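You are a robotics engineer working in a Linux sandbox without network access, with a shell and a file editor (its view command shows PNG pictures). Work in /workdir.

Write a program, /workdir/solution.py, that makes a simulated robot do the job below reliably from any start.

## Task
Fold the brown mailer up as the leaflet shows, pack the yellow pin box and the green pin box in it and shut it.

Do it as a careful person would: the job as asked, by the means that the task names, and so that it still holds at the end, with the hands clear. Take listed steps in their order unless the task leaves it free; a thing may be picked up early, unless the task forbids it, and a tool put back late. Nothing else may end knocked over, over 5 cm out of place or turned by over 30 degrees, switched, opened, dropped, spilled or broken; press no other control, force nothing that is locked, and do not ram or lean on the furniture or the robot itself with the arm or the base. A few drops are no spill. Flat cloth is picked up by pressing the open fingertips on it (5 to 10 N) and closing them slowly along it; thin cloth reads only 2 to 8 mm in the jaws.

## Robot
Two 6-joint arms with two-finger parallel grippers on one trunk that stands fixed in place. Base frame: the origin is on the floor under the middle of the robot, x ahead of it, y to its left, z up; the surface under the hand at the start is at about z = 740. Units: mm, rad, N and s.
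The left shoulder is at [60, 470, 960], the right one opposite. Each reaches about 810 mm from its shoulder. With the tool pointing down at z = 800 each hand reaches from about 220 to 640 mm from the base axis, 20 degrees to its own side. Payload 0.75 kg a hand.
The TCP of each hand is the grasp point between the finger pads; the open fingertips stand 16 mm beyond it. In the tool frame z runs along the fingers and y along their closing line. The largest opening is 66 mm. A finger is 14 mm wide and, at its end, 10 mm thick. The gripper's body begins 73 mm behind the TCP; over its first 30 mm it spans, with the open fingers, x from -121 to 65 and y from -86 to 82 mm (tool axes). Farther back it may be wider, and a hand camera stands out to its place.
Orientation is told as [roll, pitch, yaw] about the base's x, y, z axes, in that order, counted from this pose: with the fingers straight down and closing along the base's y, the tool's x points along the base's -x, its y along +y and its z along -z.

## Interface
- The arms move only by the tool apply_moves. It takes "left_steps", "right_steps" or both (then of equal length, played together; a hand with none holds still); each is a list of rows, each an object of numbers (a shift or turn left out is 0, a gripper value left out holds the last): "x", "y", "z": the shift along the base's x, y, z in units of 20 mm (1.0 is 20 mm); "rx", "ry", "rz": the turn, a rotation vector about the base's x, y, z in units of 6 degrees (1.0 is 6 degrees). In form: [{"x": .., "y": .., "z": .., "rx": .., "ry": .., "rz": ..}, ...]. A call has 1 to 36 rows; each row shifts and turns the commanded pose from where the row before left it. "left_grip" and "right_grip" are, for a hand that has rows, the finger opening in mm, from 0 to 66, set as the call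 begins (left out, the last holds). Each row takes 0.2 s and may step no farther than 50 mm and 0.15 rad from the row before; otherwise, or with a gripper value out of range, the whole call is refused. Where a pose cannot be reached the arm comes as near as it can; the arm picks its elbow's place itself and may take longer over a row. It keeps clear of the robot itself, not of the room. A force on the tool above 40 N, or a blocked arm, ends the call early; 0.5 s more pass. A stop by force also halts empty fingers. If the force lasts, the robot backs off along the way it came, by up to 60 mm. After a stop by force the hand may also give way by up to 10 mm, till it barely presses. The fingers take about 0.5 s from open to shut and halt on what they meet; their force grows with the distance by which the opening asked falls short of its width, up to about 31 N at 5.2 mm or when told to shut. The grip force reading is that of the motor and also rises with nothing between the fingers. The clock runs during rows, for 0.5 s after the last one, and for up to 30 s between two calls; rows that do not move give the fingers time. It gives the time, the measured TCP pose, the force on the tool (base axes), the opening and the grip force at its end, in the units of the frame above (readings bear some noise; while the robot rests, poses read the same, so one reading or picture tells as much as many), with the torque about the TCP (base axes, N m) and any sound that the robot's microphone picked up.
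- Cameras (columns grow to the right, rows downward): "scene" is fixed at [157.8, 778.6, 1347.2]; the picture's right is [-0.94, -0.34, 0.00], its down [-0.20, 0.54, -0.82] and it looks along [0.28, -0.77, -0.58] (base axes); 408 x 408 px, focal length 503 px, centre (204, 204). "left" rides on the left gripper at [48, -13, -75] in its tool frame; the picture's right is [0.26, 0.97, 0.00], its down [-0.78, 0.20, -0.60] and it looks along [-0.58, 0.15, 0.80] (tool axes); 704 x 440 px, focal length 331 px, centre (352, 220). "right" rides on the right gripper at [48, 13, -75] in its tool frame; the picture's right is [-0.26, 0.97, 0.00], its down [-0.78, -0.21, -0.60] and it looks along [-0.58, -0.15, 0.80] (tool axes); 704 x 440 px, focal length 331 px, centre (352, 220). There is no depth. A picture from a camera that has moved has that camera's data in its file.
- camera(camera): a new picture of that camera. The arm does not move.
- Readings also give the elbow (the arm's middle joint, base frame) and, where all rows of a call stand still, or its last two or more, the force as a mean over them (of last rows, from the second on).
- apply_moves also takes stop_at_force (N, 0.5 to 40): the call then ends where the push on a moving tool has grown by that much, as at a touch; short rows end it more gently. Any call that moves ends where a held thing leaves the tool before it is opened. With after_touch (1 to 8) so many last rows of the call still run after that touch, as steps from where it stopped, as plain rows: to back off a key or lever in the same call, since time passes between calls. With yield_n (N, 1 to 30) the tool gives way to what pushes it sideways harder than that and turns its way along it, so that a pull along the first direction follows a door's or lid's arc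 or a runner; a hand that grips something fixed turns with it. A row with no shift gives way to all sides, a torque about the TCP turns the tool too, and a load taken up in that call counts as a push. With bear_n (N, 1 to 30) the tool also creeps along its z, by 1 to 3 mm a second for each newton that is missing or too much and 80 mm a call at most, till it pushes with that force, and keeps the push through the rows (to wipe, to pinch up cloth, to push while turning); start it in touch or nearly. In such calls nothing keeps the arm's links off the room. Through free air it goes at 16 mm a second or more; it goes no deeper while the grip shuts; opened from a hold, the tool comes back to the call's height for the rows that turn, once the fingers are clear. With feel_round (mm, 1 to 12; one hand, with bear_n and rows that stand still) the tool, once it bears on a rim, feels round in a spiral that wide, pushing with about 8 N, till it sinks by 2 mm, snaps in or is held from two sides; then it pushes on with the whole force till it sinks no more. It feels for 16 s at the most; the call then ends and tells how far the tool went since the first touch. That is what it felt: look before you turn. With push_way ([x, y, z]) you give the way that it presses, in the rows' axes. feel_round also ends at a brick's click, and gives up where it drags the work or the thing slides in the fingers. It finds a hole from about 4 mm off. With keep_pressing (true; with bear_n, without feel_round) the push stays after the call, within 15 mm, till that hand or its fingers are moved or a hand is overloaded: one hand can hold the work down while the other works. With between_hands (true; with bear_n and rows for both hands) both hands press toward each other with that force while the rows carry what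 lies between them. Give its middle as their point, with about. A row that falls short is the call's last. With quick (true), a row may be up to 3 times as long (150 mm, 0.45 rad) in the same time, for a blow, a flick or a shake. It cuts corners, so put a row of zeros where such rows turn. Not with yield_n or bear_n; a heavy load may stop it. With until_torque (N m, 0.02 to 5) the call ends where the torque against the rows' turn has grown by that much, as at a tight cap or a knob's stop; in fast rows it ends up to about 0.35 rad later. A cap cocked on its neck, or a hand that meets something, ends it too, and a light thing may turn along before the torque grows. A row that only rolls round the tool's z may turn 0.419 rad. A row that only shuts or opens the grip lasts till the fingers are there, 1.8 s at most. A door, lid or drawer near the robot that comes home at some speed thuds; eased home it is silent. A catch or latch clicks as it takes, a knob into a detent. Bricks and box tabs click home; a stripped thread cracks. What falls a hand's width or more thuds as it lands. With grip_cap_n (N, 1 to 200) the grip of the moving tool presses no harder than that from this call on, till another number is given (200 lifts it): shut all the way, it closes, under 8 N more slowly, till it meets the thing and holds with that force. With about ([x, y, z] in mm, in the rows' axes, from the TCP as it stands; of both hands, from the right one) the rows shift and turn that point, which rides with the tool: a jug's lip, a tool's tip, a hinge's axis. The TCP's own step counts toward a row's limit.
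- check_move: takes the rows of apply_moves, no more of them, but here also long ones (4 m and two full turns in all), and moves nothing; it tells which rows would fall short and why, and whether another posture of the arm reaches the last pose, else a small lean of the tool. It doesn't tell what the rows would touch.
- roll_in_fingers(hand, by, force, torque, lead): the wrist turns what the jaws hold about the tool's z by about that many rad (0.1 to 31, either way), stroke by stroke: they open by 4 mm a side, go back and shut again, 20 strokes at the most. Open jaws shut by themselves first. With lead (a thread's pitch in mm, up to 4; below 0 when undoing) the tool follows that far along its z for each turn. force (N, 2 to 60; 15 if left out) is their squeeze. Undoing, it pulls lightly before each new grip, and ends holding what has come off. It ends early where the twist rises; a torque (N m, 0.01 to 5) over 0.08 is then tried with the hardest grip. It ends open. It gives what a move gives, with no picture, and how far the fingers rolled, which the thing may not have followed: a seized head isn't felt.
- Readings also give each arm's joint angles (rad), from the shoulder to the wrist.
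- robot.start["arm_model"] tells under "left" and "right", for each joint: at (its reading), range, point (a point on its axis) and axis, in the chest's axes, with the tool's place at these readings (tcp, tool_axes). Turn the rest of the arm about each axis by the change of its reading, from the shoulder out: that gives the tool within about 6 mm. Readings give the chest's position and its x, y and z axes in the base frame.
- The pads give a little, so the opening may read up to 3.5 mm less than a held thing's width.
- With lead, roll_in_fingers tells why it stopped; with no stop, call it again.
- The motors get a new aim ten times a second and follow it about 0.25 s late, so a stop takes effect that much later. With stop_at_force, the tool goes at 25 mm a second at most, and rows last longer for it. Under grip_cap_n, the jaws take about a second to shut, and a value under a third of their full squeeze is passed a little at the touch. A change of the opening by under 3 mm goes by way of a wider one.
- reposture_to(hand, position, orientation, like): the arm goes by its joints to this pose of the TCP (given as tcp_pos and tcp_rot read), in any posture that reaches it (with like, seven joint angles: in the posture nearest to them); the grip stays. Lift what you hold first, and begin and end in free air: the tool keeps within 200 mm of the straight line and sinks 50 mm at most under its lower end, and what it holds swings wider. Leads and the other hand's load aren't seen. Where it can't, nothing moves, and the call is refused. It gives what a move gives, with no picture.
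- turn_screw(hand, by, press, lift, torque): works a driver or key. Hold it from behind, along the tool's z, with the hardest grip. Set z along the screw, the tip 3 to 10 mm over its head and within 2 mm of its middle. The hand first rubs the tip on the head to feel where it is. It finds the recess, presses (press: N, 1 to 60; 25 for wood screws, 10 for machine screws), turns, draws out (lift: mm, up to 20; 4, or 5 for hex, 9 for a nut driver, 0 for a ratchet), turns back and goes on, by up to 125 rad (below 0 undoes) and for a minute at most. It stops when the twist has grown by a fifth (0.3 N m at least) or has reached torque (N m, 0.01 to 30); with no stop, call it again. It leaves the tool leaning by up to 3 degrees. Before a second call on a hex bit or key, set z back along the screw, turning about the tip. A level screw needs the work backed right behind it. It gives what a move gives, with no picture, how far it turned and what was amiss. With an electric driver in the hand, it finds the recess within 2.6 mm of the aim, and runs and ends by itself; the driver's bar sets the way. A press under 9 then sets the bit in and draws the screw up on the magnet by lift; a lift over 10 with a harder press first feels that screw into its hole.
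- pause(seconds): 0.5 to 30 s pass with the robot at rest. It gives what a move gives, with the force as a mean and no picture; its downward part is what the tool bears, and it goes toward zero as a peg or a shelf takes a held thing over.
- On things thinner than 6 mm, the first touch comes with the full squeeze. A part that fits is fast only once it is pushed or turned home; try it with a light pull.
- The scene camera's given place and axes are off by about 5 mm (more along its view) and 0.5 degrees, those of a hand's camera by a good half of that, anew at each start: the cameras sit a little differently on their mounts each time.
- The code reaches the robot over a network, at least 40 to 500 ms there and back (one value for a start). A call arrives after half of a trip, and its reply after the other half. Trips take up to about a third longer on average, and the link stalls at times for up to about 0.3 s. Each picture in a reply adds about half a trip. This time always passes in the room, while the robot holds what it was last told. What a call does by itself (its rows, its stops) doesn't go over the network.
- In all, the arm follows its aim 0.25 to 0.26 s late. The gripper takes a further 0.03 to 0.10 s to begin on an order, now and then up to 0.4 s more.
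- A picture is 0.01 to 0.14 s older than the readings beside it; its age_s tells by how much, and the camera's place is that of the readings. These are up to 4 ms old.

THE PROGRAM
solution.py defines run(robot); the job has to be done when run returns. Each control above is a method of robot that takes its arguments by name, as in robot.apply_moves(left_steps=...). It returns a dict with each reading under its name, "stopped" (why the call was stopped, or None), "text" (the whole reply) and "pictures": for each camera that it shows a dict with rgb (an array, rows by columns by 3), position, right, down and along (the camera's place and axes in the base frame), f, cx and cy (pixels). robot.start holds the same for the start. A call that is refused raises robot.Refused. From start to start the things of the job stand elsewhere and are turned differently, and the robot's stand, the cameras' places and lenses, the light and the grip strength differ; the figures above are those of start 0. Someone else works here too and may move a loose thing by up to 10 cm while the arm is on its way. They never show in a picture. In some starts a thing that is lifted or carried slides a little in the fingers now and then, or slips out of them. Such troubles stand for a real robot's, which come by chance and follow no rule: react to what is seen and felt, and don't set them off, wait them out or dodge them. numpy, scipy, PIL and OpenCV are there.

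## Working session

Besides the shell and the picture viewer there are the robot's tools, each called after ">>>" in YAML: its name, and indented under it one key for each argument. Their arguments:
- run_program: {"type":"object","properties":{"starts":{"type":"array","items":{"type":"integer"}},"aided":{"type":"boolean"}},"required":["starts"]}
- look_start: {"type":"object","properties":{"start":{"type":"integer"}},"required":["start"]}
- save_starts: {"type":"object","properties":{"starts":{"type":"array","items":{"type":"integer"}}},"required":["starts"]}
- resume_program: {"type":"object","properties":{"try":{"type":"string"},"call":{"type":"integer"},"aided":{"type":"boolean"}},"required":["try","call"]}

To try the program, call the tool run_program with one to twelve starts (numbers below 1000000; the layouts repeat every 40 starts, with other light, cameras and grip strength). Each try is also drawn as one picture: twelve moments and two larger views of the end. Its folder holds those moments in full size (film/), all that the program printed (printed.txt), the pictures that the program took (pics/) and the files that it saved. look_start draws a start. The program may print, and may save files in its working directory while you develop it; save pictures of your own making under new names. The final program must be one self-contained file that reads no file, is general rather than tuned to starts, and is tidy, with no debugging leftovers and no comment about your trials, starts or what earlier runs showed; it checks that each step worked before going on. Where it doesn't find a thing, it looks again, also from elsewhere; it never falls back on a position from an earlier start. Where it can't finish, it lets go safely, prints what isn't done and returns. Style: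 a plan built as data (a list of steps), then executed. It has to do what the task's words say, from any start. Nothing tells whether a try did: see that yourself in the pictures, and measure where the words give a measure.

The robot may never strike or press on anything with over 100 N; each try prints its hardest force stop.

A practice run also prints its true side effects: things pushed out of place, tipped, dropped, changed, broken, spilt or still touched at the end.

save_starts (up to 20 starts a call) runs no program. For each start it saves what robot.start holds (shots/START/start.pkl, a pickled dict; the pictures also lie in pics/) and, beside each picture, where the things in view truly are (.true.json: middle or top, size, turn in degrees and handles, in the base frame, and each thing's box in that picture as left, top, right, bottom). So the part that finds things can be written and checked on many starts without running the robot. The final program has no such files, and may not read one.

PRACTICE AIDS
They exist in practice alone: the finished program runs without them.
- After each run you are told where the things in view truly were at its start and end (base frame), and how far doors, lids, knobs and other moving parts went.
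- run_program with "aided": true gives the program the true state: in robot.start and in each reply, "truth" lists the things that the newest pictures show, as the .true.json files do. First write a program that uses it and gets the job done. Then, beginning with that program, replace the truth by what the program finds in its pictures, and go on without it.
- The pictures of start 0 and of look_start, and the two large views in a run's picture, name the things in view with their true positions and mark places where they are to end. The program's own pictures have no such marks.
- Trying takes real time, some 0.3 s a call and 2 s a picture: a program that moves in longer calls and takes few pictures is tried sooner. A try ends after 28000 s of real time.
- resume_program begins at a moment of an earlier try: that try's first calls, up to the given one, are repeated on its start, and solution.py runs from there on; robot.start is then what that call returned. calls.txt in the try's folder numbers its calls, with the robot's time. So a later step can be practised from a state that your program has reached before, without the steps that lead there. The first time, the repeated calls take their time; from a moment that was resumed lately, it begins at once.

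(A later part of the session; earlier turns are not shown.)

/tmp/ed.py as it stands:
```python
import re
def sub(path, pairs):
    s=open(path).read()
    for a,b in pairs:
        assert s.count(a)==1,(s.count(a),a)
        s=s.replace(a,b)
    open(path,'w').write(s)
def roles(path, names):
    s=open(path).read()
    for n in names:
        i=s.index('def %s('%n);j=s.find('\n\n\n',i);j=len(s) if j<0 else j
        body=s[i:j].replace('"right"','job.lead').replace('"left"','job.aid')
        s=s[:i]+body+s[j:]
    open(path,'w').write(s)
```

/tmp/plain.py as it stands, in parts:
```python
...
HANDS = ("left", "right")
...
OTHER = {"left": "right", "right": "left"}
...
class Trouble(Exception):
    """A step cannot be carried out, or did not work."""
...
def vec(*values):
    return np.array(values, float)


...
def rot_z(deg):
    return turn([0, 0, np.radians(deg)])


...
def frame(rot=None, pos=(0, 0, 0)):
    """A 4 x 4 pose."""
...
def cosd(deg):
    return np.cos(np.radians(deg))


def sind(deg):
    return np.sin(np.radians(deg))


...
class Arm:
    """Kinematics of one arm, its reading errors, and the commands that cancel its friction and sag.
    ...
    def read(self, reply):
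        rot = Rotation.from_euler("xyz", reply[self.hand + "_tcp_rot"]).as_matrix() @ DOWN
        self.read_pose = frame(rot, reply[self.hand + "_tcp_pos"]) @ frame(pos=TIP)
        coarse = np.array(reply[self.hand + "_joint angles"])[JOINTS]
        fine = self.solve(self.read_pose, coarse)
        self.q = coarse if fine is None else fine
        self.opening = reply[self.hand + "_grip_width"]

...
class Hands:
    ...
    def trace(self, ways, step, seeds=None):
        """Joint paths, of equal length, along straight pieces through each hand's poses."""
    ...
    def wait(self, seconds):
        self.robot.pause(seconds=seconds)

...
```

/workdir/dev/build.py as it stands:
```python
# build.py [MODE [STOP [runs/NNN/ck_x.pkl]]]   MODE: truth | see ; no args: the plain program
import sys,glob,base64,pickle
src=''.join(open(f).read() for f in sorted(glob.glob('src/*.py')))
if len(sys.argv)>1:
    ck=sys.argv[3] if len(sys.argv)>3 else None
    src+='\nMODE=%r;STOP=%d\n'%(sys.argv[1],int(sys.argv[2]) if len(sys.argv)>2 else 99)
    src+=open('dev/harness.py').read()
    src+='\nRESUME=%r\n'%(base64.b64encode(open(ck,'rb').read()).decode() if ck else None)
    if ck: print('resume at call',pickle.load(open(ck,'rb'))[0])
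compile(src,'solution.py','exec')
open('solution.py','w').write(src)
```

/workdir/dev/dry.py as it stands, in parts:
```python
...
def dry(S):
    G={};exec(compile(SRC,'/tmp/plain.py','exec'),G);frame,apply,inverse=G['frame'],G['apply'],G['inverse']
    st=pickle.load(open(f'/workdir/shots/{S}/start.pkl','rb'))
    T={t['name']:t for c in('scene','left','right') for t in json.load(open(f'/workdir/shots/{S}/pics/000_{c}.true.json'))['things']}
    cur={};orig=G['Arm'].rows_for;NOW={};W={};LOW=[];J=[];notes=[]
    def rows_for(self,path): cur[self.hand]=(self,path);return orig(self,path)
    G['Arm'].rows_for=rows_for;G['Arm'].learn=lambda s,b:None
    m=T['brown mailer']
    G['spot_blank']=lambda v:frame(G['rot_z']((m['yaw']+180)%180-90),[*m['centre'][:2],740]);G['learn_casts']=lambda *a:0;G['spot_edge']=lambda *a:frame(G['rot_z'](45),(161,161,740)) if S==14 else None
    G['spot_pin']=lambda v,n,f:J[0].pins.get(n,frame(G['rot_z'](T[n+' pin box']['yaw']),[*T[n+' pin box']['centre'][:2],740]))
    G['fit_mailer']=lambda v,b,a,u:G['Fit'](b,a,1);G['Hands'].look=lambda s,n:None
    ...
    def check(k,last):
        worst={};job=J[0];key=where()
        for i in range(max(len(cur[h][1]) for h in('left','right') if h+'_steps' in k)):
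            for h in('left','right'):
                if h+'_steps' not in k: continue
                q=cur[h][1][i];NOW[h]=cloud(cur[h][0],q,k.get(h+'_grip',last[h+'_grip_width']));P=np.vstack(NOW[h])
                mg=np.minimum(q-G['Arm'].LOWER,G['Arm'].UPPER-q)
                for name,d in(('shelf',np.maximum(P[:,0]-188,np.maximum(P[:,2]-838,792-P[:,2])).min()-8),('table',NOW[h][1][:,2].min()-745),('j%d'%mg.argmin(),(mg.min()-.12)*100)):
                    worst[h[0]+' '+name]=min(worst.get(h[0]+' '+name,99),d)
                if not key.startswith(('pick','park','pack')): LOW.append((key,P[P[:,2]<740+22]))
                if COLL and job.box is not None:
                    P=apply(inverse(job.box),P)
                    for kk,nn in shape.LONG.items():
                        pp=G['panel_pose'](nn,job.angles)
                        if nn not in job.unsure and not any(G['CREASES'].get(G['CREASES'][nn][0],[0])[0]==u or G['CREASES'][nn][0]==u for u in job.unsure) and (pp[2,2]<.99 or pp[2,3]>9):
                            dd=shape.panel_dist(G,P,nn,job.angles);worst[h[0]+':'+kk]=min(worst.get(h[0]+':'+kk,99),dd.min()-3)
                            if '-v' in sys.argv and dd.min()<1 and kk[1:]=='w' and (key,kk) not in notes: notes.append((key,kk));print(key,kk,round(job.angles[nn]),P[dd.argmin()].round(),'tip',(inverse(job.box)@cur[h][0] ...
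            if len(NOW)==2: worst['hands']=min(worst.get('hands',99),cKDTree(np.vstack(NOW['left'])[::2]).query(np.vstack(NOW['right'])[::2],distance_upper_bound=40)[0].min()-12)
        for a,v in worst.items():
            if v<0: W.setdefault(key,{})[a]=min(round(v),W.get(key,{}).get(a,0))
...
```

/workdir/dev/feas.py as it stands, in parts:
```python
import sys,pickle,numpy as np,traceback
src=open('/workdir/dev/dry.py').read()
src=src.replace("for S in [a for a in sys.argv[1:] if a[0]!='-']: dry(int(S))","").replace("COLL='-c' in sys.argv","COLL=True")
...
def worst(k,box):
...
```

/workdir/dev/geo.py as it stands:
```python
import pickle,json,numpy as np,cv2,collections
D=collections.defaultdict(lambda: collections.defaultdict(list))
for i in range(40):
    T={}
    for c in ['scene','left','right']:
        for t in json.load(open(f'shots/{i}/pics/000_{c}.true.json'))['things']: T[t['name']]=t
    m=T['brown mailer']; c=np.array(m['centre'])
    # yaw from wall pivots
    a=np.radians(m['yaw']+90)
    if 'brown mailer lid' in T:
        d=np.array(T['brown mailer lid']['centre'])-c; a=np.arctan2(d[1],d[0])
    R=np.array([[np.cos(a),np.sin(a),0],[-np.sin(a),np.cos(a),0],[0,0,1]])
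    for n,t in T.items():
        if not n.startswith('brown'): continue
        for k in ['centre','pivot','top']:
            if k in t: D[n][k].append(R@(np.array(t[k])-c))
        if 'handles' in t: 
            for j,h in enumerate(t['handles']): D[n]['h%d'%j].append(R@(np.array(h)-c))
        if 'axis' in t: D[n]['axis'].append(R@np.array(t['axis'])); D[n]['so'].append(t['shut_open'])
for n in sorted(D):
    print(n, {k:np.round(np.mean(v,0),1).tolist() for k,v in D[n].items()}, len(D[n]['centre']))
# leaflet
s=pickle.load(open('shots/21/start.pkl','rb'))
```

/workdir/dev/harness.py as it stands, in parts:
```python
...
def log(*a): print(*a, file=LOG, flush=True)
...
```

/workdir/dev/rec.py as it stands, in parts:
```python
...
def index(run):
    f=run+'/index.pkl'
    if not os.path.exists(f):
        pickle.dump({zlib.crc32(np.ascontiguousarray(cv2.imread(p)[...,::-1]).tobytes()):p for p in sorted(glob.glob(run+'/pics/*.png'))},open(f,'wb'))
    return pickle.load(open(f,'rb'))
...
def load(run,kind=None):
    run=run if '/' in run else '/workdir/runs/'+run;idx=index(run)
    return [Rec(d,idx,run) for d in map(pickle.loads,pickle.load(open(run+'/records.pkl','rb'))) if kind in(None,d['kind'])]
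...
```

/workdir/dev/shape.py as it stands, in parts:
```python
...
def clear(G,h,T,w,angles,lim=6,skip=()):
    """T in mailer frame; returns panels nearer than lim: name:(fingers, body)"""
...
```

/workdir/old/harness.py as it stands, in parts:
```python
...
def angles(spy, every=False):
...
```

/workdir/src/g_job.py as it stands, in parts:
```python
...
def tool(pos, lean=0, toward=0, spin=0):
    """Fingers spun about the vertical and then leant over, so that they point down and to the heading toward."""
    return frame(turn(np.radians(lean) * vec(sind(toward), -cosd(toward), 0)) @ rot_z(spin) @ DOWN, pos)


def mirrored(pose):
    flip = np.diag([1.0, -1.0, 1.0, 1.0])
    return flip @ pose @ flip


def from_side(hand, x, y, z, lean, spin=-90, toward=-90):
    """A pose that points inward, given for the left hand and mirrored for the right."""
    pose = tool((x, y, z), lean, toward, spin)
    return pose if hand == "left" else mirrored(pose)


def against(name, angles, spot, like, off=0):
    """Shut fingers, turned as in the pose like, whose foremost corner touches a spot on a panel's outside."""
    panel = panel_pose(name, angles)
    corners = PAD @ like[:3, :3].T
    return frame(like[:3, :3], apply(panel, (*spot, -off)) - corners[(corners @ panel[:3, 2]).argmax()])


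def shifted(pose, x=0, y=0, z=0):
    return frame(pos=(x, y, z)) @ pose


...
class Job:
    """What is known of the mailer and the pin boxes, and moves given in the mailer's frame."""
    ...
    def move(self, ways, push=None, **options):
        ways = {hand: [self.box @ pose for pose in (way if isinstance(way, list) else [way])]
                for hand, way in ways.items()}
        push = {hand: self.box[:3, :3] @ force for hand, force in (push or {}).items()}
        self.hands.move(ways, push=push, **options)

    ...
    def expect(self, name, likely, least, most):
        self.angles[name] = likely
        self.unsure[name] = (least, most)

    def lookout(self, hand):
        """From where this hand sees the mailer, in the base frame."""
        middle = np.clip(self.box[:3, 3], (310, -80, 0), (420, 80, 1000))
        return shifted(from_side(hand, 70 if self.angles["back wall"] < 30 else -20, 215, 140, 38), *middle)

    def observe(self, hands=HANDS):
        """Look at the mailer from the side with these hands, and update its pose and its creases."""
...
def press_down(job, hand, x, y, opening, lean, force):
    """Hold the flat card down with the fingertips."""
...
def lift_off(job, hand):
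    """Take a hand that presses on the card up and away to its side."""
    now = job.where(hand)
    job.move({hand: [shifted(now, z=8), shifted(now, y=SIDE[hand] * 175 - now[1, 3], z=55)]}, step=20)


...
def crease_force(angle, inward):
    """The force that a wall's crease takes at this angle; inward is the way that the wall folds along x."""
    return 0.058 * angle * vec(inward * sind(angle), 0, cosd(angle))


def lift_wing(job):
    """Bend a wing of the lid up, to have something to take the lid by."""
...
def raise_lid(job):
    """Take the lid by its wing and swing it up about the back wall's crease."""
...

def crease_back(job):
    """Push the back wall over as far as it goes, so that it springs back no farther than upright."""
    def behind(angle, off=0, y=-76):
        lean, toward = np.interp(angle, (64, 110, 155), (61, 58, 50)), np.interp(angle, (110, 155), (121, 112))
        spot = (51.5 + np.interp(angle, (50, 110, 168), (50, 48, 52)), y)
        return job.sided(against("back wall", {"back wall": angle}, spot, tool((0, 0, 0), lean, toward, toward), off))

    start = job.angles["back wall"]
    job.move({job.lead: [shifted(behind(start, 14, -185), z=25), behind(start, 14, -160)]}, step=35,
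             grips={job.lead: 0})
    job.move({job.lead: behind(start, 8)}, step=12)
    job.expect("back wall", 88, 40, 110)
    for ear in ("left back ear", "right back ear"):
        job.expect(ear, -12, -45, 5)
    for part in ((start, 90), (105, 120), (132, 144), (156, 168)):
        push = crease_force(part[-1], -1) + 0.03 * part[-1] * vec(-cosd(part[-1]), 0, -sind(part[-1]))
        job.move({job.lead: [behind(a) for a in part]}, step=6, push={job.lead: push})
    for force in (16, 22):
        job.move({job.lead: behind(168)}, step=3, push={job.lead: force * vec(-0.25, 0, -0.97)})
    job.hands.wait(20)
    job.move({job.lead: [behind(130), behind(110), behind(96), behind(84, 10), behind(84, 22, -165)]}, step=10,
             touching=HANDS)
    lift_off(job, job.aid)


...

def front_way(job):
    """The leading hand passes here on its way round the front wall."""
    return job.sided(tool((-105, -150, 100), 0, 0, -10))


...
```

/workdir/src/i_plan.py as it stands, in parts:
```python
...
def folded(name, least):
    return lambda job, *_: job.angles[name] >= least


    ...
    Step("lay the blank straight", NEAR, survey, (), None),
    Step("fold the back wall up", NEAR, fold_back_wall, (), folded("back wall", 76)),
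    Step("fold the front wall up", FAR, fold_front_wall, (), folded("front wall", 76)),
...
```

```bash
cd /workdir && python - <<'E'
import glob,re
for d in sorted(glob.glob('runs/06[3-9]*')+glob.glob('runs/07[01]*')):
    try: L=open(d+'/log.txt').read().splitlines()
    except: continue
    c=[l for l in L if 'crease_back' in l and l.startswith('#')]
    if not c or 'M=' not in c[0]: continue
    yaw=lambda l:int(re.search(r'M=\(.*?\)/(-?\d+)',l)[1]); B=lambda l:int(re.search(r'B=(\d+)',l)[1])
    done=[l for l in L if l.startswith('== 4 ')]
    print(d[5:],'n',len(c),'turn',yaw(c[7])-yaw(c[0]),'B',B(c[0]),B(c[7]),'end',B(done[0]) if done else None, end=' | ')
E
```

```text
063_start43 n 9 turn -6 B 64 143 end 88 | 063_start45 n 9 turn -6 B 64 143 end 88 | 063_start51 n 9 turn -4 B 64 144 end 89 | 063_start62 n 9 turn -4 B 64 145 end 89 | 063_start69 n 9 turn -6 B 66 140 end 87 | 064_start40 n 9 turn -6 B 67 143 end None | 064_start41 n 9 turn -5 B 64 143 end None | 064_start44 n 9 turn -4 B 64 145 end None | 064_start46 n 9 turn -3 B 66 146 end None | 064_start47 n 9 turn -5 B 66 143 end None | 066_start10 n 9 turn -5 B 66 143 end None | 066_start12 n 9 turn -5 B 65 142 end None | 066_start13 n 9 turn -4 B 64 144 end None | 066_start15 n 9 turn -5 B 63 144 end None | 066_start16 n 9 turn -3 B 67 145 end None | 066_start2 n 9 turn -4 B 69 144 end None | 066_start48 n 9 turn -5 B 63 146 end None | 066_start9 n 9 turn -4 B 64 145 end None | 067_start14 n 9 turn 8 B 58 139 end None | 067_start54 n 9 turn 4 B 60 142 end None | 068_start17 n 9 turn -6 B 64 143 end None | 068_start18 n 9 turn -5 B 66 144 end None | 068_start19 n 9 turn -6 B 63 142 end None | 068_start20 n 9 turn -5 B 65 144 end None | 068_start21 n 9 turn -6 B 64 143 end None | 068_start23 n 9 turn -5 B 67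 143 end None | 068_start25 n 9 turn -5 B 64 143 end None | 068_start26 n 9 turn -5 B 65 144 end None | 068_start27 n 9 turn -4 B 62 145 end 89 | 068_start28 n 9 turn -4 B 62 144 end None | 069_start27 n 9 turn -5 B 63 144 end None | 069_start30 n 9 turn -6 B 64 143 end None | 069_start31 n 9 turn -4 B 64 143 end None | 069_start32 n 9 turn -5 B 67 143 end None | 070_start33 n 9 turn -5 B 65 143 end None | 070_start34 n 9 turn -4 B 68 148 end None | 070_start35 n 9 turn -5 B 64 143 end None | 071_start0 n 9 turn -5 B 63 142 end None | 071_start27 n 9 turn -3 B 63 145 end None | 071_start36 n 9 turn -4 B 65 142 end None | 071_start37 n 9 turn -5 B 62 144 end None | 071_start39 n 9 turn -6 B 66 142 end None | 071_start70 n 9 turn -4 B 65 148 end None | 071_start71 n 9 turn -3 B 64 144 end None | 071_start72 n 9 turn -5 B 64 142 end None | 071_start73 n 9 turn -6 B 64 142 end None | 071_start74 n 9 turn -4 B 64 146 end None | 071_start75 n 9 turn -5 B 64 144 end None | 
```

```bash
cd /workdir && python - <<'E'
import pickle,sys
R=pickle.load(open('runs/074_start174/records.pkl','rb'))
for r in R:
    t=pickle.loads(r)['truth']
    if 'leaflet' in t: print(t['leaflet']);break
print(t.keys())
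E
grep -n "leaflet" dev/*.py exp/*.py 2>/dev/null | head; cat dev/shape.py | head -40
```

```text
dict_keys(['brown mailer', 'yellow pin box', 'brown mailer inside', 'green pin box', 'brown mailer left back ear', 'brown mailer left outer wall', 'brown mailer left wall top', 'brown mailer left lid wing', 'brown mailer left inner wall', 'brown mailer back wall', 'brown mailer lid', 'brown mailer left front ear', 'brown mailer front wall', 'brown mailer tuck flap', 'brown mailer right back ear', 'brown mailer right lid wing', 'brown mailer right front ear', 'brown mailer right wall top', 'brown mailer right outer wall', 'brown mailer right inner wall'])
dev/geo.py:22:# leaflet
# gripper surface points in the fingertip frame (dev only)
import numpy as np
def boxpts(x0,x1,y0,y1,s0,s1,d=6):
    g=np.stack(np.meshgrid(*[np.linspace(a,b,max(2,int(abs(b-a)/d)+1)) for a,b in((x0,x1),(y0,y1),(-s0,-s1))],indexing='ij'),-1)
    m=np.zeros(g.shape[:3],bool);m[[0,-1]]=1;m[:,[0,-1]]=1;m[:,:,[0,-1]]=1
    return g[m]
def fingers(w):
    P=[]
    for s in np.r_[0:20:2,20:90:4]:
        x0=np.interp(s,[0,70,75,89],[-5,-34,-25,-25]);x1=np.interp(s,[0,50,66,75,89],[5,14,27,18,18])
        y0=min(.138*s,8);y1=np.interp(s,[0,22,50,68,89],[1.7,12.5,22,26,26])
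        for g in(1,-1): P.append(boxpts(x0,x1,g*(w/2+y0),g*(w/2+y1),s,s,4))
    return np.vstack([np.vstack(P)+[3,0,1]]+[boxpts(-7,7,g*w/2,g*(w/2+9),0,30,3) for g in(1,-1)])
def body(hand):
    g=-1 if hand=='left' else 1
    return np.vstack([boxpts(-36,22,-86,86,89,120),boxpts(-38,14,-30,30,120,150),boxpts(-122,-65,-27,27,108,155),boxpts(-65,-35,-10,10,128,150),boxpts(20,62,g*13-13,g*13+13,85,110),boxpts(-35,35,-35,35,150,240,10)])+[3,0,1]
def panel_dist(G,P,name,angles):
    q=G['apply'](G['inverse'](G['panel_pose'](name,angles)),P);c=G['PANELS'][name];e=np.roll(c,-1,0)-c
    n=np.c_[-e[:,1],e[:,0]]/np.linalg.norm(e,axis=1)[:,None]
    if ((c.mean(0)-c)*n).sum(1)[0]>0: n=-n
    d=((q[:,None,:2]-c)*n).sum(2).max(1);dz=abs(q[:,2]-1.5)-1.5
    return np.where((d<0)&(dz<0),np.maximum(d,dz),np.hypot(np.maximum(d,0),np.maximum(dz,0)))
LONG={"F":"front wall","B":"back wall","L":"lid","T":"tuck flap"}
for h in('left','right'):
    for k,n in dict(fe='front ear',be='back ear',o='outer wall',t='wall top',i='inner wall',w='lid wing').items(): LONG[h[0]+k]=h+' '+n
def ang(**k): return {LONG[a]:v for a,v in k.items()}
def clear(G,h,T,w,angles,lim=6,skip=()):
    """T in mailer frame; returns panels nearer than lim: name:(fingers, body)"""
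    F=G['apply'](T,fingers(w));B=G['apply'](T,body(h));out={}
    for k,n in list(LONG.items())+[('base','base')]:
        if k in skip: continue
        a,b=panel_dist(G,F,n,angles).min(),panel_dist(G,B,n,angles).min()
        if a<lim: out[k]=round(a)
        if b<lim: out[k+'^']=round(b)
    if min(F[:,2].min()+2,B[:,2].min()-8)<0: out['table']=(round(F[:,2].min()),round(B[:,2].min()))
    return out
```

View /workdir/runs/074_start174/film.png

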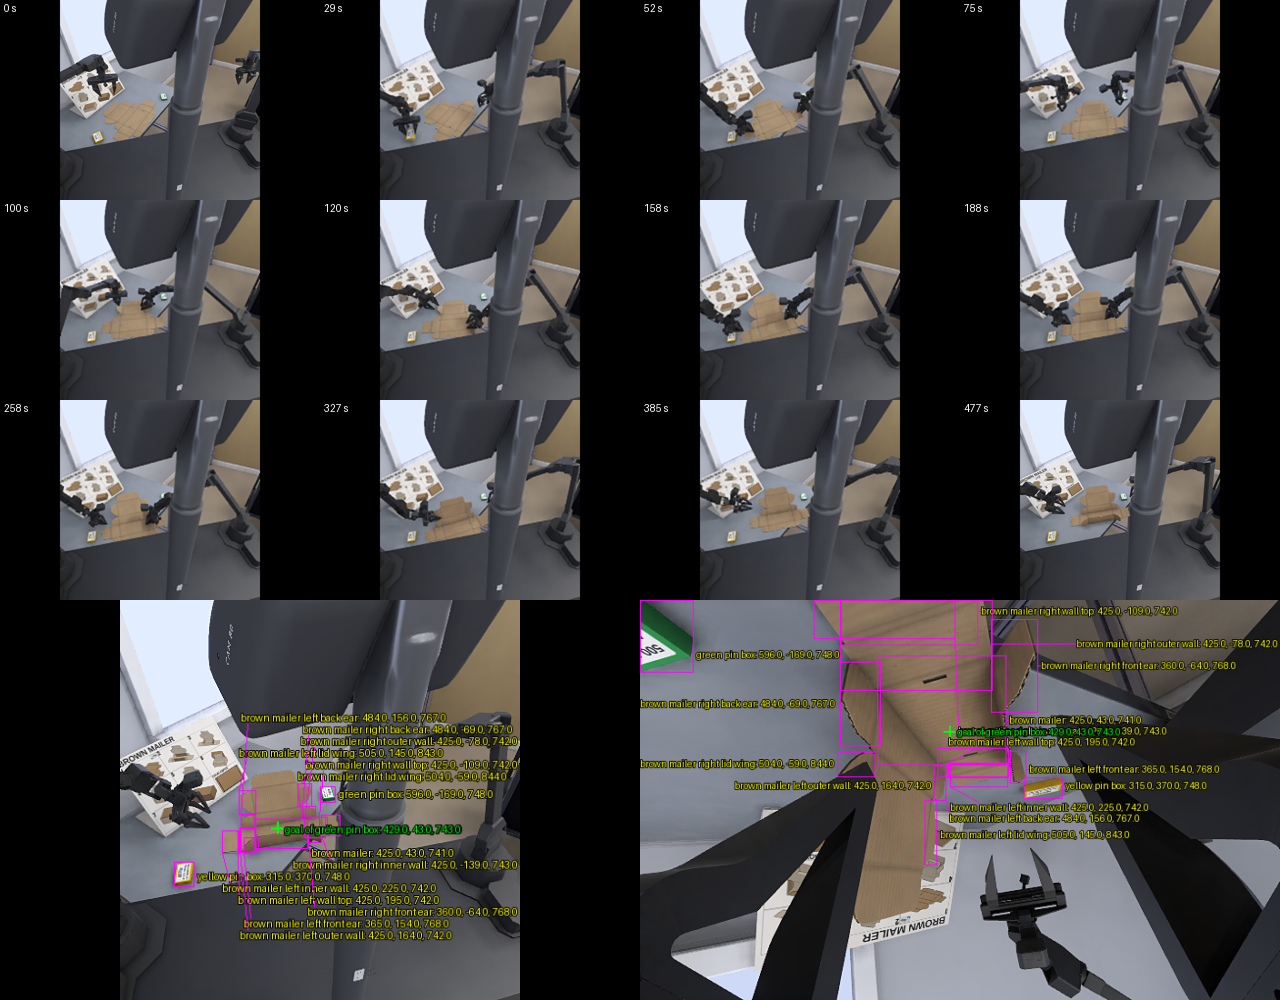

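```bash
cd /workdir && python - <<'E'
import pickle,sys,glob
for d in ('runs/074_start94','runs/073_start94','runs/067_start14','runs/071_start0'):
    for r in pickle.load(open(d+'/records.pkl','rb')):
        t=pickle.loads(r)['truth']
        if 'leaflet' in t: print(d,t['leaflet']);break
E
sed -n 15,40p dev/geo.py; ls exp dev
```

```text
runs/074_start94 {'name': 'leaflet', 'centre': [707.0, 349.0, 873.0], 'size': [420.0, 193.0, 265.0], 'yaw': -44.0, 'tilt': 0, 'foot_top_z': [740.0, 1005.0]}
runs/073_start94 {'name': 'leaflet', 'centre': [707.0, 349.0, 873.0], 'size': [420.0, 193.0, 265.0], 'yaw': -44.0, 'tilt': 0, 'foot_top_z': [740.0, 1005.0]}
        for k in ['centre','pivot','top']:
            if k in t: D[n][k].append(R@(np.array(t[k])-c))
        if 'handles' in t: 
            for j,h in enumerate(t['handles']): D[n]['h%d'%j].append(R@(np.array(h)-c))
        if 'axis' in t: D[n]['axis'].append(R@np.array(t['axis'])); D[n]['so'].append(t['shut_open'])
for n in sorted(D):
    print(n, {k:np.round(np.mean(v,0),1).tolist() for k,v in D[n].items()}, len(D[n]['centre']))
# leaflet
s=pickle.load(open('shots/21/start.pkl','rb'))
dev:
V.pkl
base.py
br.sh
build.py
cal1.pkl
cal1.py
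cal2.py
cal3.py
cal4.py
dry.py
evalm.py
feas.pkl
feas.py
fing.py
fing2.py
fing3.py
flap.py
fr.py
fr2.py
geo.py
grip_view.py
hack1.py
harness.py
kin.py
last.sh
layout.py
layout2.py
lg.sh
m.png
m0.png
m12.png
m24.png
m36.png
mont.py
mont2.py
ortho.png
plot.py
pre.py
reach.py
rec.py
rect.py
s.png
s2.png
shape.py
sheet.py
shelf.py
stiff.py
sw.py
t_cal.py
t_fw.py
vis0.py

exp:
```

```bash
cd /workdir && python - <<'E'
s=open('dev/dry.py').read()
s=s.replace("""                if not key.startswith(('pick'""","""                if S==14:
                    u=(P[:,:2]-(707,349))@np.array([[.695,.719],[-.719,.695]]).T;d=np.maximum(((P[:,2]-740)*193-(u[:,0]+96.5)*265)/328,abs(u[:,1])-210)
                    worst[h[0]+' leaflet']=min(worst.get(h[0]+' leaflet',99),d.min()-float(os.environ.get('LEAF',10)))
                if not key.startswith(('pick'""")
s=s.replace("    st=pickle.load","""    if os.environ.get('NEAR'):
        G['NEAR']=G['NEAR']._replace(askew=eval(os.environ['NEAR']));G['PLAN'][3:]=[p._replace(spot=G['NEAR']) for p in G['PLAN'][3:5]]+G['PLAN'][5:6]
    st=pickle.load""",1)
open('dev/dry.py','w').write(s)
E
for n in 350,-105,6.5 365,-120,6.5 380,-105,6.5 380,-125,6.5 350,-145,6.5 350,-145,15 365,-135,15 365,-135,0 385,-105,15 395,-95,6.5; do (echo $n $(NEAR=$n LEAF=30 python dev/dry.py 14 2>&1 | tail -1 | cut -c1-700)) & done; wait
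```

```text
395,-95,6.5 14 FAIL step 4 the right hand cannot reach a place that it needs [('fold_back_wall', 1298), ('lift_wing', 1232), ('press_down', 1116)]
380,-125,6.5 14 FAIL step 4 the right hand cannot reach a place that it needs [('fold_back_wall', 1298), ('lift_wing', 1232), ('press_down', 1116)] parky[312. 380.]
365,-135,0 14 FAIL step 4 the right hand cannot reach a place that it needs [('fold_back_wall', 1298), ('lift_wing', 1232), ('press_down', 1116)] parky[312. 390.]
350,-145,6.5 14 FAIL step 4 the right hand cannot reach a place that it needs [('fold_back_wall', 1298), ('lift_wing', 1232), ('press_down', 1117)] parky[312. 410.]
385,-105,15 14 FAIL step 4 the left hand cannot reach a place that it needs [('fold_back_wall', 1307), ('crease_back', 1279)]
365,-135,15 14 FAIL step 4 the left hand cannot reach a place that it needs [('fold_back_wall', 1307), ('crease_back', 1279)] parky[312. 390.]
350,-145,15 14 FAIL step 4 the left hand cannot reach a place that it needs [('fold_back_wall', 1307), ('crease_back', 1279)] parky[312. 400.]
380,-105,6.5 14 ok t241 n88 {'press_down:1116': {'r j1': -9}, 'press_down:1117': {'r j1': -11}, 'press_down:1118': {'r j1': -11}, 'lift_off:1125': {'r j1': -9}, 'raise_lid:1256': {'l leaflet': -18}, 'raise_lid:1257': {'l leaflet': -19}, 'raise_lid:1259': {'l leaflet': -17}, 'raise_lid:1260': {'l leaflet': -16}, 'raise_lid:1264': {'l leaflet': -29}, 'raise_lid:1266': {'l leaflet': -35}, 'raise_lid:1268': {'l leaflet': -55}, 'observe:994': {'l leaflet': -37}, 'crease_back:1279': {'l leaflet': -53, 'l j1': -9}, 'crease_back:1281': {'l j1': -9, 'l leaflet': -44}, 'crease_back:1287': {'l j1': -7}, 'crease_back:1291': {'l j1': -1, 'l leaflet': -39}}
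365,-120,6.5 14 ok t255 n96 parky[312. 380.] {'press_down:1116': {'r j1': -8}, 'press_down:1117': {'r j1': -10}, 'press_down:1118': {'r j1': -10}, 'lift_off:1125': {'r j1': -8}, 'raise_lid:1256': {'l leaflet': -18}, 'raise_lid:1257': {'l leaflet': -19}, 'raise_lid:1259': {'l leaflet': -17}, 'raise_lid:1260': {'l leaflet': -16}, 'raise_lid:1264': {'l leaflet': -29}, 'raise_lid:1266': {'l leaflet': -36}, 'raise_lid:1268': {'l leaflet': -42}, 'observe:994': {'l leaflet': -26}, 'crease_back:1279': {'l leaflet': -54, 'l j1': -3}, 'crease_back:1281': {'l j1': -2, 'l leaflet': -44}, 'crease_back:1287': {'l j1': 0}, 'crease_back:1291': {'l leaflet': -40}}
350,-105,6.5 14 ok t262 n101 parky[312. 370.] {'press_down:1117': {'r j1': 0}, 'press_down:1118': {'r j1': 0}, 'raise_lid:1256': {'l leaflet': -1}, 'raise_lid:1257': {'l leaflet': -2}, 'raise_lid:1259': {'l leaflet': 0}, 'raise_lid:1264': {'l leaflet': -12}, 'raise_lid:1266': {'l leaflet': -18}, 'raise_lid:1268': {'l leaflet': -35}, 'observe:994': {'l leaflet': -18}, 'crease_back:1279': {'l leaflet': -36}, 'crease_back:1281': {'l leaflet': -27}, 'crease_back:1291': {'l leaflet': -23}}
```

```bash
cd /workdir && for r in 074_start174 067_start14 071_start0; do echo $r; grep "raise_lid\|pause" runs/$r/log.txt | head -11 | cut -c1-150; done; python - <<'E'
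import pickle
# the table's true edge from the scene: not in the truth; list what is
t=pickle.loads(pickle.load(open('runs/074_start174/records.pkl','rb'))[0])['truth']
print(t['brown mailer'])
E
```

```text
074_start174
#80 raise_lid:1256 L(168,124,24) e(0,1,-0) F(-15,3,6) w44 | lw=31 M=(358,102,742)/-7/0
#81 raise_lid:1257 L(169,123,21) e(1,2,2) F(-19,6,11) w44 | lw=31 M=(358,102,742)/-7/0
#82 raise_lid:1259 L(168,90,34) e(0,1,-1) F(-16,4,5) w44 | lw=35 M=(359,101,743)/-7/1
#83 raise_lid:1260 L(166,97,21) e(-2,-5,0) F(3,-3,5) w2 | lw=42 M=(359,101,743)/-8/1
#84 raise_lid:1261 L(166,97,21) e(-2,-5,-0) F(0,-3,5) w2 | lw=42 M=(359,101,743)/-8/1
#85 raise_lid:1264 L(5,110,113) e(6,2,6) F(16,0,-8) w2 | B=102 L=-4 lw=-41 M=(336,105,741)/6/0
#86 pause {'stopped': None, 'time': 138.3, 'left_force': [10.5, -2.1, -7.6], 'left_mean force': [13.8, -2.31, -8.34], 'right_force': [-1.5, 3.3, 17.6]
#87 raise_lid:1266 L(85,108,110) e(-5,-4,-1) F(1,-3,3) w2 | B=60 L=9 lw=-11 M=(349,100,746)/-2/3
#88 raise_lid:1267 L(88,113,109) e(-2,1,-3) F(2,0,3) w36 | B=56 lw=-8 M=(349,100,744)/-2/2
#89 raise_lid:1268 L(98,167,109) e(-1,0,0) F(-12,-4,8) w36 | B=54 lw=-7 M=(349,100,744)/-2/2
#139 pause {'stopped': None, 'time': 230.4, 'left_force': [0.1, 2.2, 1.3], 'left_mean force': [-0.94, 2.72, 1.62], 'right_force': [-1.1, 1.5, 18.5], '
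067_start14
#80 raise_lid:1240 L(167,124,25) e(-1,1,1) F(-15,4,7) w44 | lw=30 M=(351,100,742)/-7/0
#81 raise_lid:1241 L(168,123,21) e(0,2,1) F(-14,5,9) w44 | lw=30 M=(351,100,742)/-6/0
#82 raise_lid:1243 L(168,90,35) e(0,1,-0) F(-16,5,5) w44 | lw=40 M=(351,100,743)/-7/1
#83 raise_lid:1244 L(167,99,20) e(-1,-4,-1) F(-2,-2,6) w2 | rfe=-3 ro=2 lw=43 M=(351,99,743)/-7/1
#84 raise_lid:1245 L(167,99,20) e(-1,-3,-1) F(-2,-3,5) w2 | rfe=-3 ro=2 lw=43 M=(351,99,743)/-7/1
#85 raise_lid:1248 L(7,109,116) e(8,1,9) F(16,-1,-6) w2 | B=108 L=-8 rfe=-2 lw=-38 M=(337,105,741)/2/0
#86 pause {'stopped': None, 'time': 154.7, 'left_force': [10.4, -2.4, -5.5], 'left_mean force': [13.61, -2.5, -5.45], 'right_force': [0.9, 1.1, 19.1],
#87 raise_lid:1250 L(88,109,112) e(-2,-3,1) F(1,-1,4) w2 | B=65 L=6 ro=2 lw=-9 M=(347,102,744)/-4/2
#88 raise_lid:1251 L(90,112,110) e(0,0,-1) F(3,0,2) w36 | B=59 lw=-8 M=(347,102,743)/-4/1
#89 raise_lid:1252 L(97,165,109) e(-2,-1,1) F(-12,-2,8) w36 | B=59 lw=-7 M=(347,102,743)/-4/1
#100 pause {'stopped': None, 'time': 200.2, 'left_force': [8.6, 4.9, 21.5], 'left_mean force': [8.74, 4.09, 20.71], 'right_force': [-1.5, -3.3, 20.8],
071_start0
#67 raise_lid:1254 R(169,-124,26) e(1,-1,1) F(-17,-7,6) w44 | rw=30 M=(334,-12,741)/4/0
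#68 raise_lid:1255 R(169,-122,20) e(1,-1,1) F(-21,-9,9) w44 | rw=30 M=(334,-12,741)/4/0
#69 raise_lid:1257 R(169,-91,35) e(1,-2,-0) F(-18,-8,6) w44 | rw=44 M=(334,-12,741)/4/0
#70 raise_lid:1258 R(168,-101,21) e(0,1,0) F(-3,0,4) w2 | rw=44 M=(334,-11,741)/5/0
#71 raise_lid:1259 R(168,-101,21) e(0,1,-0) F(-1,0,4) w2 | rw=44 M=(334,-11,741)/4/0
#72 raise_lid:1262 R(11,-109,116) e(13,-1,10) F(18,3,-4) w2 | B=116 L=-14 rw=-31 M=(327,-13,741)/1/0
#73 pause {'stopped': None, 'time': 117.9, 'left_force': [-0.9, -1.9, 17.1], 'left_mean force': [-0.53, -2.47, 16.75], 'right_force': [12.5, 4.7, -1.5
#74 raise_lid:1264 R(87,-112,113) e(-3,0,1) F(5,1,3) w2 | B=65 L=6 rw=-8 M=(330,-11,743)/2/1
#75 raise_lid:1265 R(88,-113,112) e(-2,-1,1) F(2,0,3) w36 | B=63 rw=-4 M=(330,-11,741)/2/0
#76 raise_lid:1266 R(97,-167,110) e(-1,-1,1) F(-9,-1,8) w36 | B=63 rw=-4 M=(330,-11,741)/2/0
#87 pause {'stopped': None, 'time': 161.0, 'left_force': [-2.3, 0.9, 18.5], 'left_mean force': [-1.18, 0.53, 18.81], 'right_force': [7.4, -1.7, 21.4],
{'name': 'brown mailer', 'centre': [411.0, 76.0, 741.0], 'size': [186.0, 103.0, 3.0], 'yaw': -39.0, 'tilt': 0, 'foot_top_z': [740.0, 743.0]}
```

```bash
cd /workdir && cat > /tmp/t_swap.py <<'E'
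import pickle,glob,numpy as np,sys
sys.path.insert(0,'/workdir/dev');import shape
SRC=''.join(open(f).read() for f in sorted(glob.glob('/workdir/src/*.py')))
G={};exec(SRC,G);globals().update({k:v for k,v in G.items() if not k.startswith('__')})
class R: start=pickle.load(open('/workdir/shots/14/start.pkl','rb'))
def margin(job,h,way):
    try: p=np.array(job.hands.trace({h:[job.lookout(h)]+[job.box@w for w in way]},30)[h])
    except Trouble: return 'X'
    m=np.minimum(p-Arm.LOWER,Arm.UPPER-p).min(0);return 'j%d:%.2f'%(m.argmin(),m.min())
for spot in ((332,-20,0),(350,105,-6.5),(350,90,-6.5),(350,90,-12)):
  for t0,l0 in ((121,61),(115,61),(110,61),(105,61),(110,56)):
    job=Job(R);job.box=frame(rot_z(spot[2]),(*spot[:2],740));job.angles['back wall']=55
    def behind(angle, off=0, y=-76):
        lean, toward = np.interp(angle, (64, 110, 155), (l0, 58, 50)), np.interp(angle, (110, 155), (t0, min(t0,112)))
        spot = (51.5 + np.interp(angle, (50, 110, 168), (50, 48, 52)), y)
        return against("back wall", {"back wall": angle}, spot, tool((0, 0, 0), lean, toward, toward), off)
    way=[shifted(behind(55,14,-185),z=25),behind(55,14,-160),behind(55,8)]+[behind(a) for a in (55,90,120,144,168)]
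    print(spot,t0,l0,margin(job,'right',way),margin(job,'left',[from_side('left',-40,154,50,52),from_side('left',-40,84,8.5,52)]),[(a,shape.clear(G,'right',behind(a),0,{'back wall':a},lim=2,skip=('B','base'))) for a in (52,64,90,120)] if spot[0]==332 else '')
E
python /tmp/t_swap.py
```

```text
(332, -20, 0) 121 61 j1:0.17 j5:0.24 [(52, {'L': 1, 'rw': -1, 'rw^': 1}), (64, {'rw': -1}), (90, {}), (120, {'L': 2})]
(332, -20, 0) 115 61 j1:0.23 j5:0.24 [(52, {'L': 1, 'rw': -1, 'rw^': 0}), (64, {'L': 2, 'rw': -1}), (90, {}), (120, {'L': 2})]
(332, -20, 0) 110 61 j1:0.27 j5:0.24 [(52, {'L': 1, 'rw': -1, 'rw^': -1}), (64, {'L': 2, 'rw': -1}), (90, {'rw': 0}), (120, {})]
(332, -20, 0) 105 61 j1:0.30 j5:0.24 [(52, {'L': 1, 'rbe': 2, 'rw': -1, 'rw^': 1}), (64, {'L': 2, 'rw': -1}), (90, {'rw': -1}), (120, {})]
(332, -20, 0) 110 56 j1:0.30 j5:0.24 [(52, {'L': 1, 'rw': -1, 'rw^': 0}), (64, {'L': 1, 'rw': -1, 'rw^': 0}), (90, {'rw': -1}), (120, {})]
(350, 105, -6.5) 121 61 j1:0.02 j5:0.19 
(350, 105, -6.5) 115 61 j1:0.10 j5:0.19 
(350, 105, -6.5) 110 61 j1:0.15 j5:0.19 
(350, 105, -6.5) 105 61 j1:0.19 j5:0.19 
(350, 105, -6.5) 110 56 j1:0.18 j5:0.19 
(350, 90, -6.5) 121 61 j1:0.06 j5:0.21 
(350, 90, -6.5) 115 61 j1:0.13 j5:0.21 
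(350, 90, -6.5) 110 61 j1:0.17 j5:0.21 
(350, 90, -6.5) 105 61 j1:0.22 j5:0.21 
(350, 90, -6.5) 110 56 j1:0.20 j5:0.21 
(350, 90, -12) 121 61 j1:0.15 j5:0.29 
(350, 90, -12) 115 61 j1:0.21 j5:0.29 
(350, 90, -12) 110 61 j1:0.25 j5:0.29 
(350, 90, -12) 105 61 j1:0.28 j5:0.29 
(350, 90, -12) 110 56 j1:0.28 j5:0.29 
```

```bash
cd /workdir && python - <<'E'
s=open('src/g_job.py').read()
i=s.index('def crease_back(job):');j=s.index('def front_way(job):')
new='''def crease_back(job, hand):
    """Push the back wall over as far as it goes, so that it springs back no farther than upright."""
    def behind(angle, off=0, y=-76):
        lean = np.interp(angle, (64, 110, 155), (61, 58, 50))
        toward = np.interp(angle, (110, 155), (121, 112)) if hand == job.lead else 112      # the aid has to reach far
        spot = (51.5 + np.interp(angle, (50, 110, 168), (50, 48, 52)), y)
        pose = against("back wall", {"back wall": angle}, spot, tool((0, 0, 0), lean, toward, toward), off)
        return pose if hand == "right" else mirrored(pose)

    start = job.angles["back wall"]
    job.move({hand: [shifted(behind(start, 14, -185), z=25), behind(start, 14, -160)]}, step=35, grips={hand: 0})
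    job.move({hand: behind(start, 8)}, step=12)
    job.expect("back wall", 88, 40, 110)
    for ear in ("left back ear", "right back ear"):
        job.expect(ear, -12, -45, 5)
    for part in ((start, 90), (105, 120), (132, 144), (156, 168)):
        push = crease_force(part[-1], -1) + 0.03 * part[-1] * vec(-cosd(part[-1]), 0, -sind(part[-1]))
        job.move({hand: [behind(a) for a in part]}, step=6, push={hand: push})
    for force in (16, 22):
        job.move({hand: behind(168)}, step=3, push={hand: force * vec(-0.25, 0, -0.97)})
    job.hands.wait(20)
    job.move({hand: [behind(130), behind(110), behind(96), behind(84, 10), behind(84, 22, -165)]}, step=10,
             touching=HANDS)


def fold_back_wall(job):
    def hold(hand):
        press_down(job, hand, -40, 84, 50, 52, 19)

    holder = job.aid if job.edge is None else job.lead      # held at the table's edge, the mailer tips and swivels
    if job.angles["back wall"] >= 35:
        hold(holder)
    else:
        if job.angles[job.lead + " lid wing"] < 14:
            lift_wing(job)
        hold(job.aid)
        raise_lid(job)
        job.observe([job.lead])
        if job.angles["back wall"] < 35:
            raise Trouble("the lid has slipped away")
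        if holder != job.aid:
            lift_off(job, job.aid)
            hold(holder)
    crease_back(job, OTHER[holder])
    lift_off(job, holder)


'''
open('src/g_job.py','w').write(s[:i]+new+s[j:])
import sys; sys.path.insert(0,'/tmp')
from ed import sub
sub('src/i_plan.py',[('folded("back wall", 76)','folded("back wall", 80)')])
E
diff old/src_071/g_job.py src/g_job.py | head -100; (NEAR=350,-105,6.5 python dev/dry.py -c -z 14 2>&1 | tail -30 | cut -c1-200) ; python dev/build.py see 6
```

```text
139a140,141
>     elif job.angles["back wall"] <= 70:
>         spots += [(0, 85), (20, 85)]
363c365
< def crease_back(job):
---
> def crease_back(job, hand):
366c368,369
<         lean, toward = np.interp(angle, (64, 110, 155), (61, 58, 50)), np.interp(angle, (110, 155), (121, 112))
---
>         lean = np.interp(angle, (64, 110, 155), (61, 58, 50))
>         toward = np.interp(angle, (110, 155), (121, 112)) if hand == job.lead else 112      # the aid has to reach far
368c371,372
<         return job.sided(against("back wall", {"back wall": angle}, spot, tool((0, 0, 0), lean, toward, toward), off))
---
>         pose = against("back wall", {"back wall": angle}, spot, tool((0, 0, 0), lean, toward, toward), off)
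>         return pose if hand == "right" else mirrored(pose)
371,373c375,376
<     job.move({job.lead: [shifted(behind(start, 14, -185), z=25), behind(start, 14, -160)]}, step=35,
<              grips={job.lead: 0})
<     job.move({job.lead: behind(start, 8)}, step=12)
---
>     job.move({hand: [shifted(behind(start, 14, -185), z=25), behind(start, 14, -160)]}, step=35, grips={hand: 0})
>     job.move({hand: behind(start, 8)}, step=12)
379c382
<         job.move({job.lead: [behind(a) for a in part]}, step=6, push={job.lead: push})
---
>         job.move({hand: [behind(a) for a in part]}, step=6, push={hand: push})
381c384
<         job.move({job.lead: behind(168)}, step=3, push={job.lead: force * vec(-0.25, 0, -0.97)})
---
>         job.move({hand: behind(168)}, step=3, push={hand: force * vec(-0.25, 0, -0.97)})
383c386
<     job.move({job.lead: [behind(130), behind(110), behind(96), behind(84, 10), behind(84, 22, -165)]}, step=10,
---
>     job.move({hand: [behind(130), behind(110), behind(96), behind(84, 10), behind(84, 22, -165)]}, step=10,
385d387
<     lift_off(job, job.aid)
389,392c391,400
<     if job.angles["back wall"] < 35 and job.angles[job.lead + " lid wing"] < 14:
<         lift_wing(job)
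<     press_down(job, job.aid, -40, 84, 50, 52, 19)
<     if job.angles["back wall"] < 35:
---
>     def hold(hand):
>         press_down(job, hand, -40, 84, 50, 52, 19)
> 
>     holder = job.aid if job.edge is None else job.lead      # held at the table's edge, the mailer tips and swivels
>     if job.angles["back wall"] >= 35:
>         hold(holder)
>     else:
>         if job.angles[job.lead + " lid wing"] < 14:
>             lift_wing(job)
>         hold(job.aid)
397c405,409
<     crease_back(job)
---
>         if holder != job.aid:
>             lift_off(job, job.aid)
>             hold(holder)
>     crease_back(job, OTHER[holder])
>     lift_off(job, holder)
14 ok t270 n106 parky[312. 370.] 
WARN press_down:1117 {'r j1': 0}
WARN press_down:1118 {'r j1': 0}
WARN press_down:1116 {'r shelf': -1}
WARN raise_lid:1268 {'l leaflet': -15}
WARN lift_off:1125 {'r shelf': -1}
WARN crease_back:1282 {'r:rw': -4}
WARN drag:1091 {'l:L': -4, 'l:lw': -4}
LOW slide:1072 x 279.0 338.0 |y| 269.0 z 10.0
LOW slide:1073 x 274.0 343.0 |y| 278.0 z 2.0
LOW slide:1075 x 276.0 366.0 |y| 292.0 z 2.0
LOW slide:1077 x 291.0 361.0 |y| 275.0 z 17.0
LOW pry:1197 x 519.0 542.0 |y| 261.0 z 3.0
LOW pry:1198 x 517.0 544.0 |y| 262.0 z -3.0
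LOW pry:1199 x 517.0 544.0 |y| 261.0 z -3.0
LOW pry:1203 x 517.0 542.0 |y| 254.0 z -1.0
LOW pry:1204 x 520.0 538.0 |y| 247.0 z 14.0
LOW raise_lid:1256 x 523.0 550.0 |y| 275.0 z 4.0
LOW raise_lid:1257 x 522.0 553.0 |y| 280.0 z -1.0
LOW raise_lid:1259 x 520.0 553.0 |y| 277.0 z -1.0
LOW raise_lid:1260 x 518.0 575.0 |y| 333.0 z 14.0
LOW raise_lid:1264 x 521.0 535.0 |y| 219.0 z 19.0
LOW press_down:1116 x 284.0 362.0 |y| 326.0 z 9.0
LOW press_down:1117 x 281.0 368.0 |y| 336.0 z 2.0
LOW press_down:1118 x 281.0 368.0 |y| 336.0 z 2.0
LOW crease_back:1281 x 433.0 462.0 |y| 164.0 z 15.0
LOW crease_back:1282 x 438.0 438.0 |y| 152.0 z 21.0
LOW lift_off:1125 x 285.0 361.0 |y| 326.0 z 10.0
```

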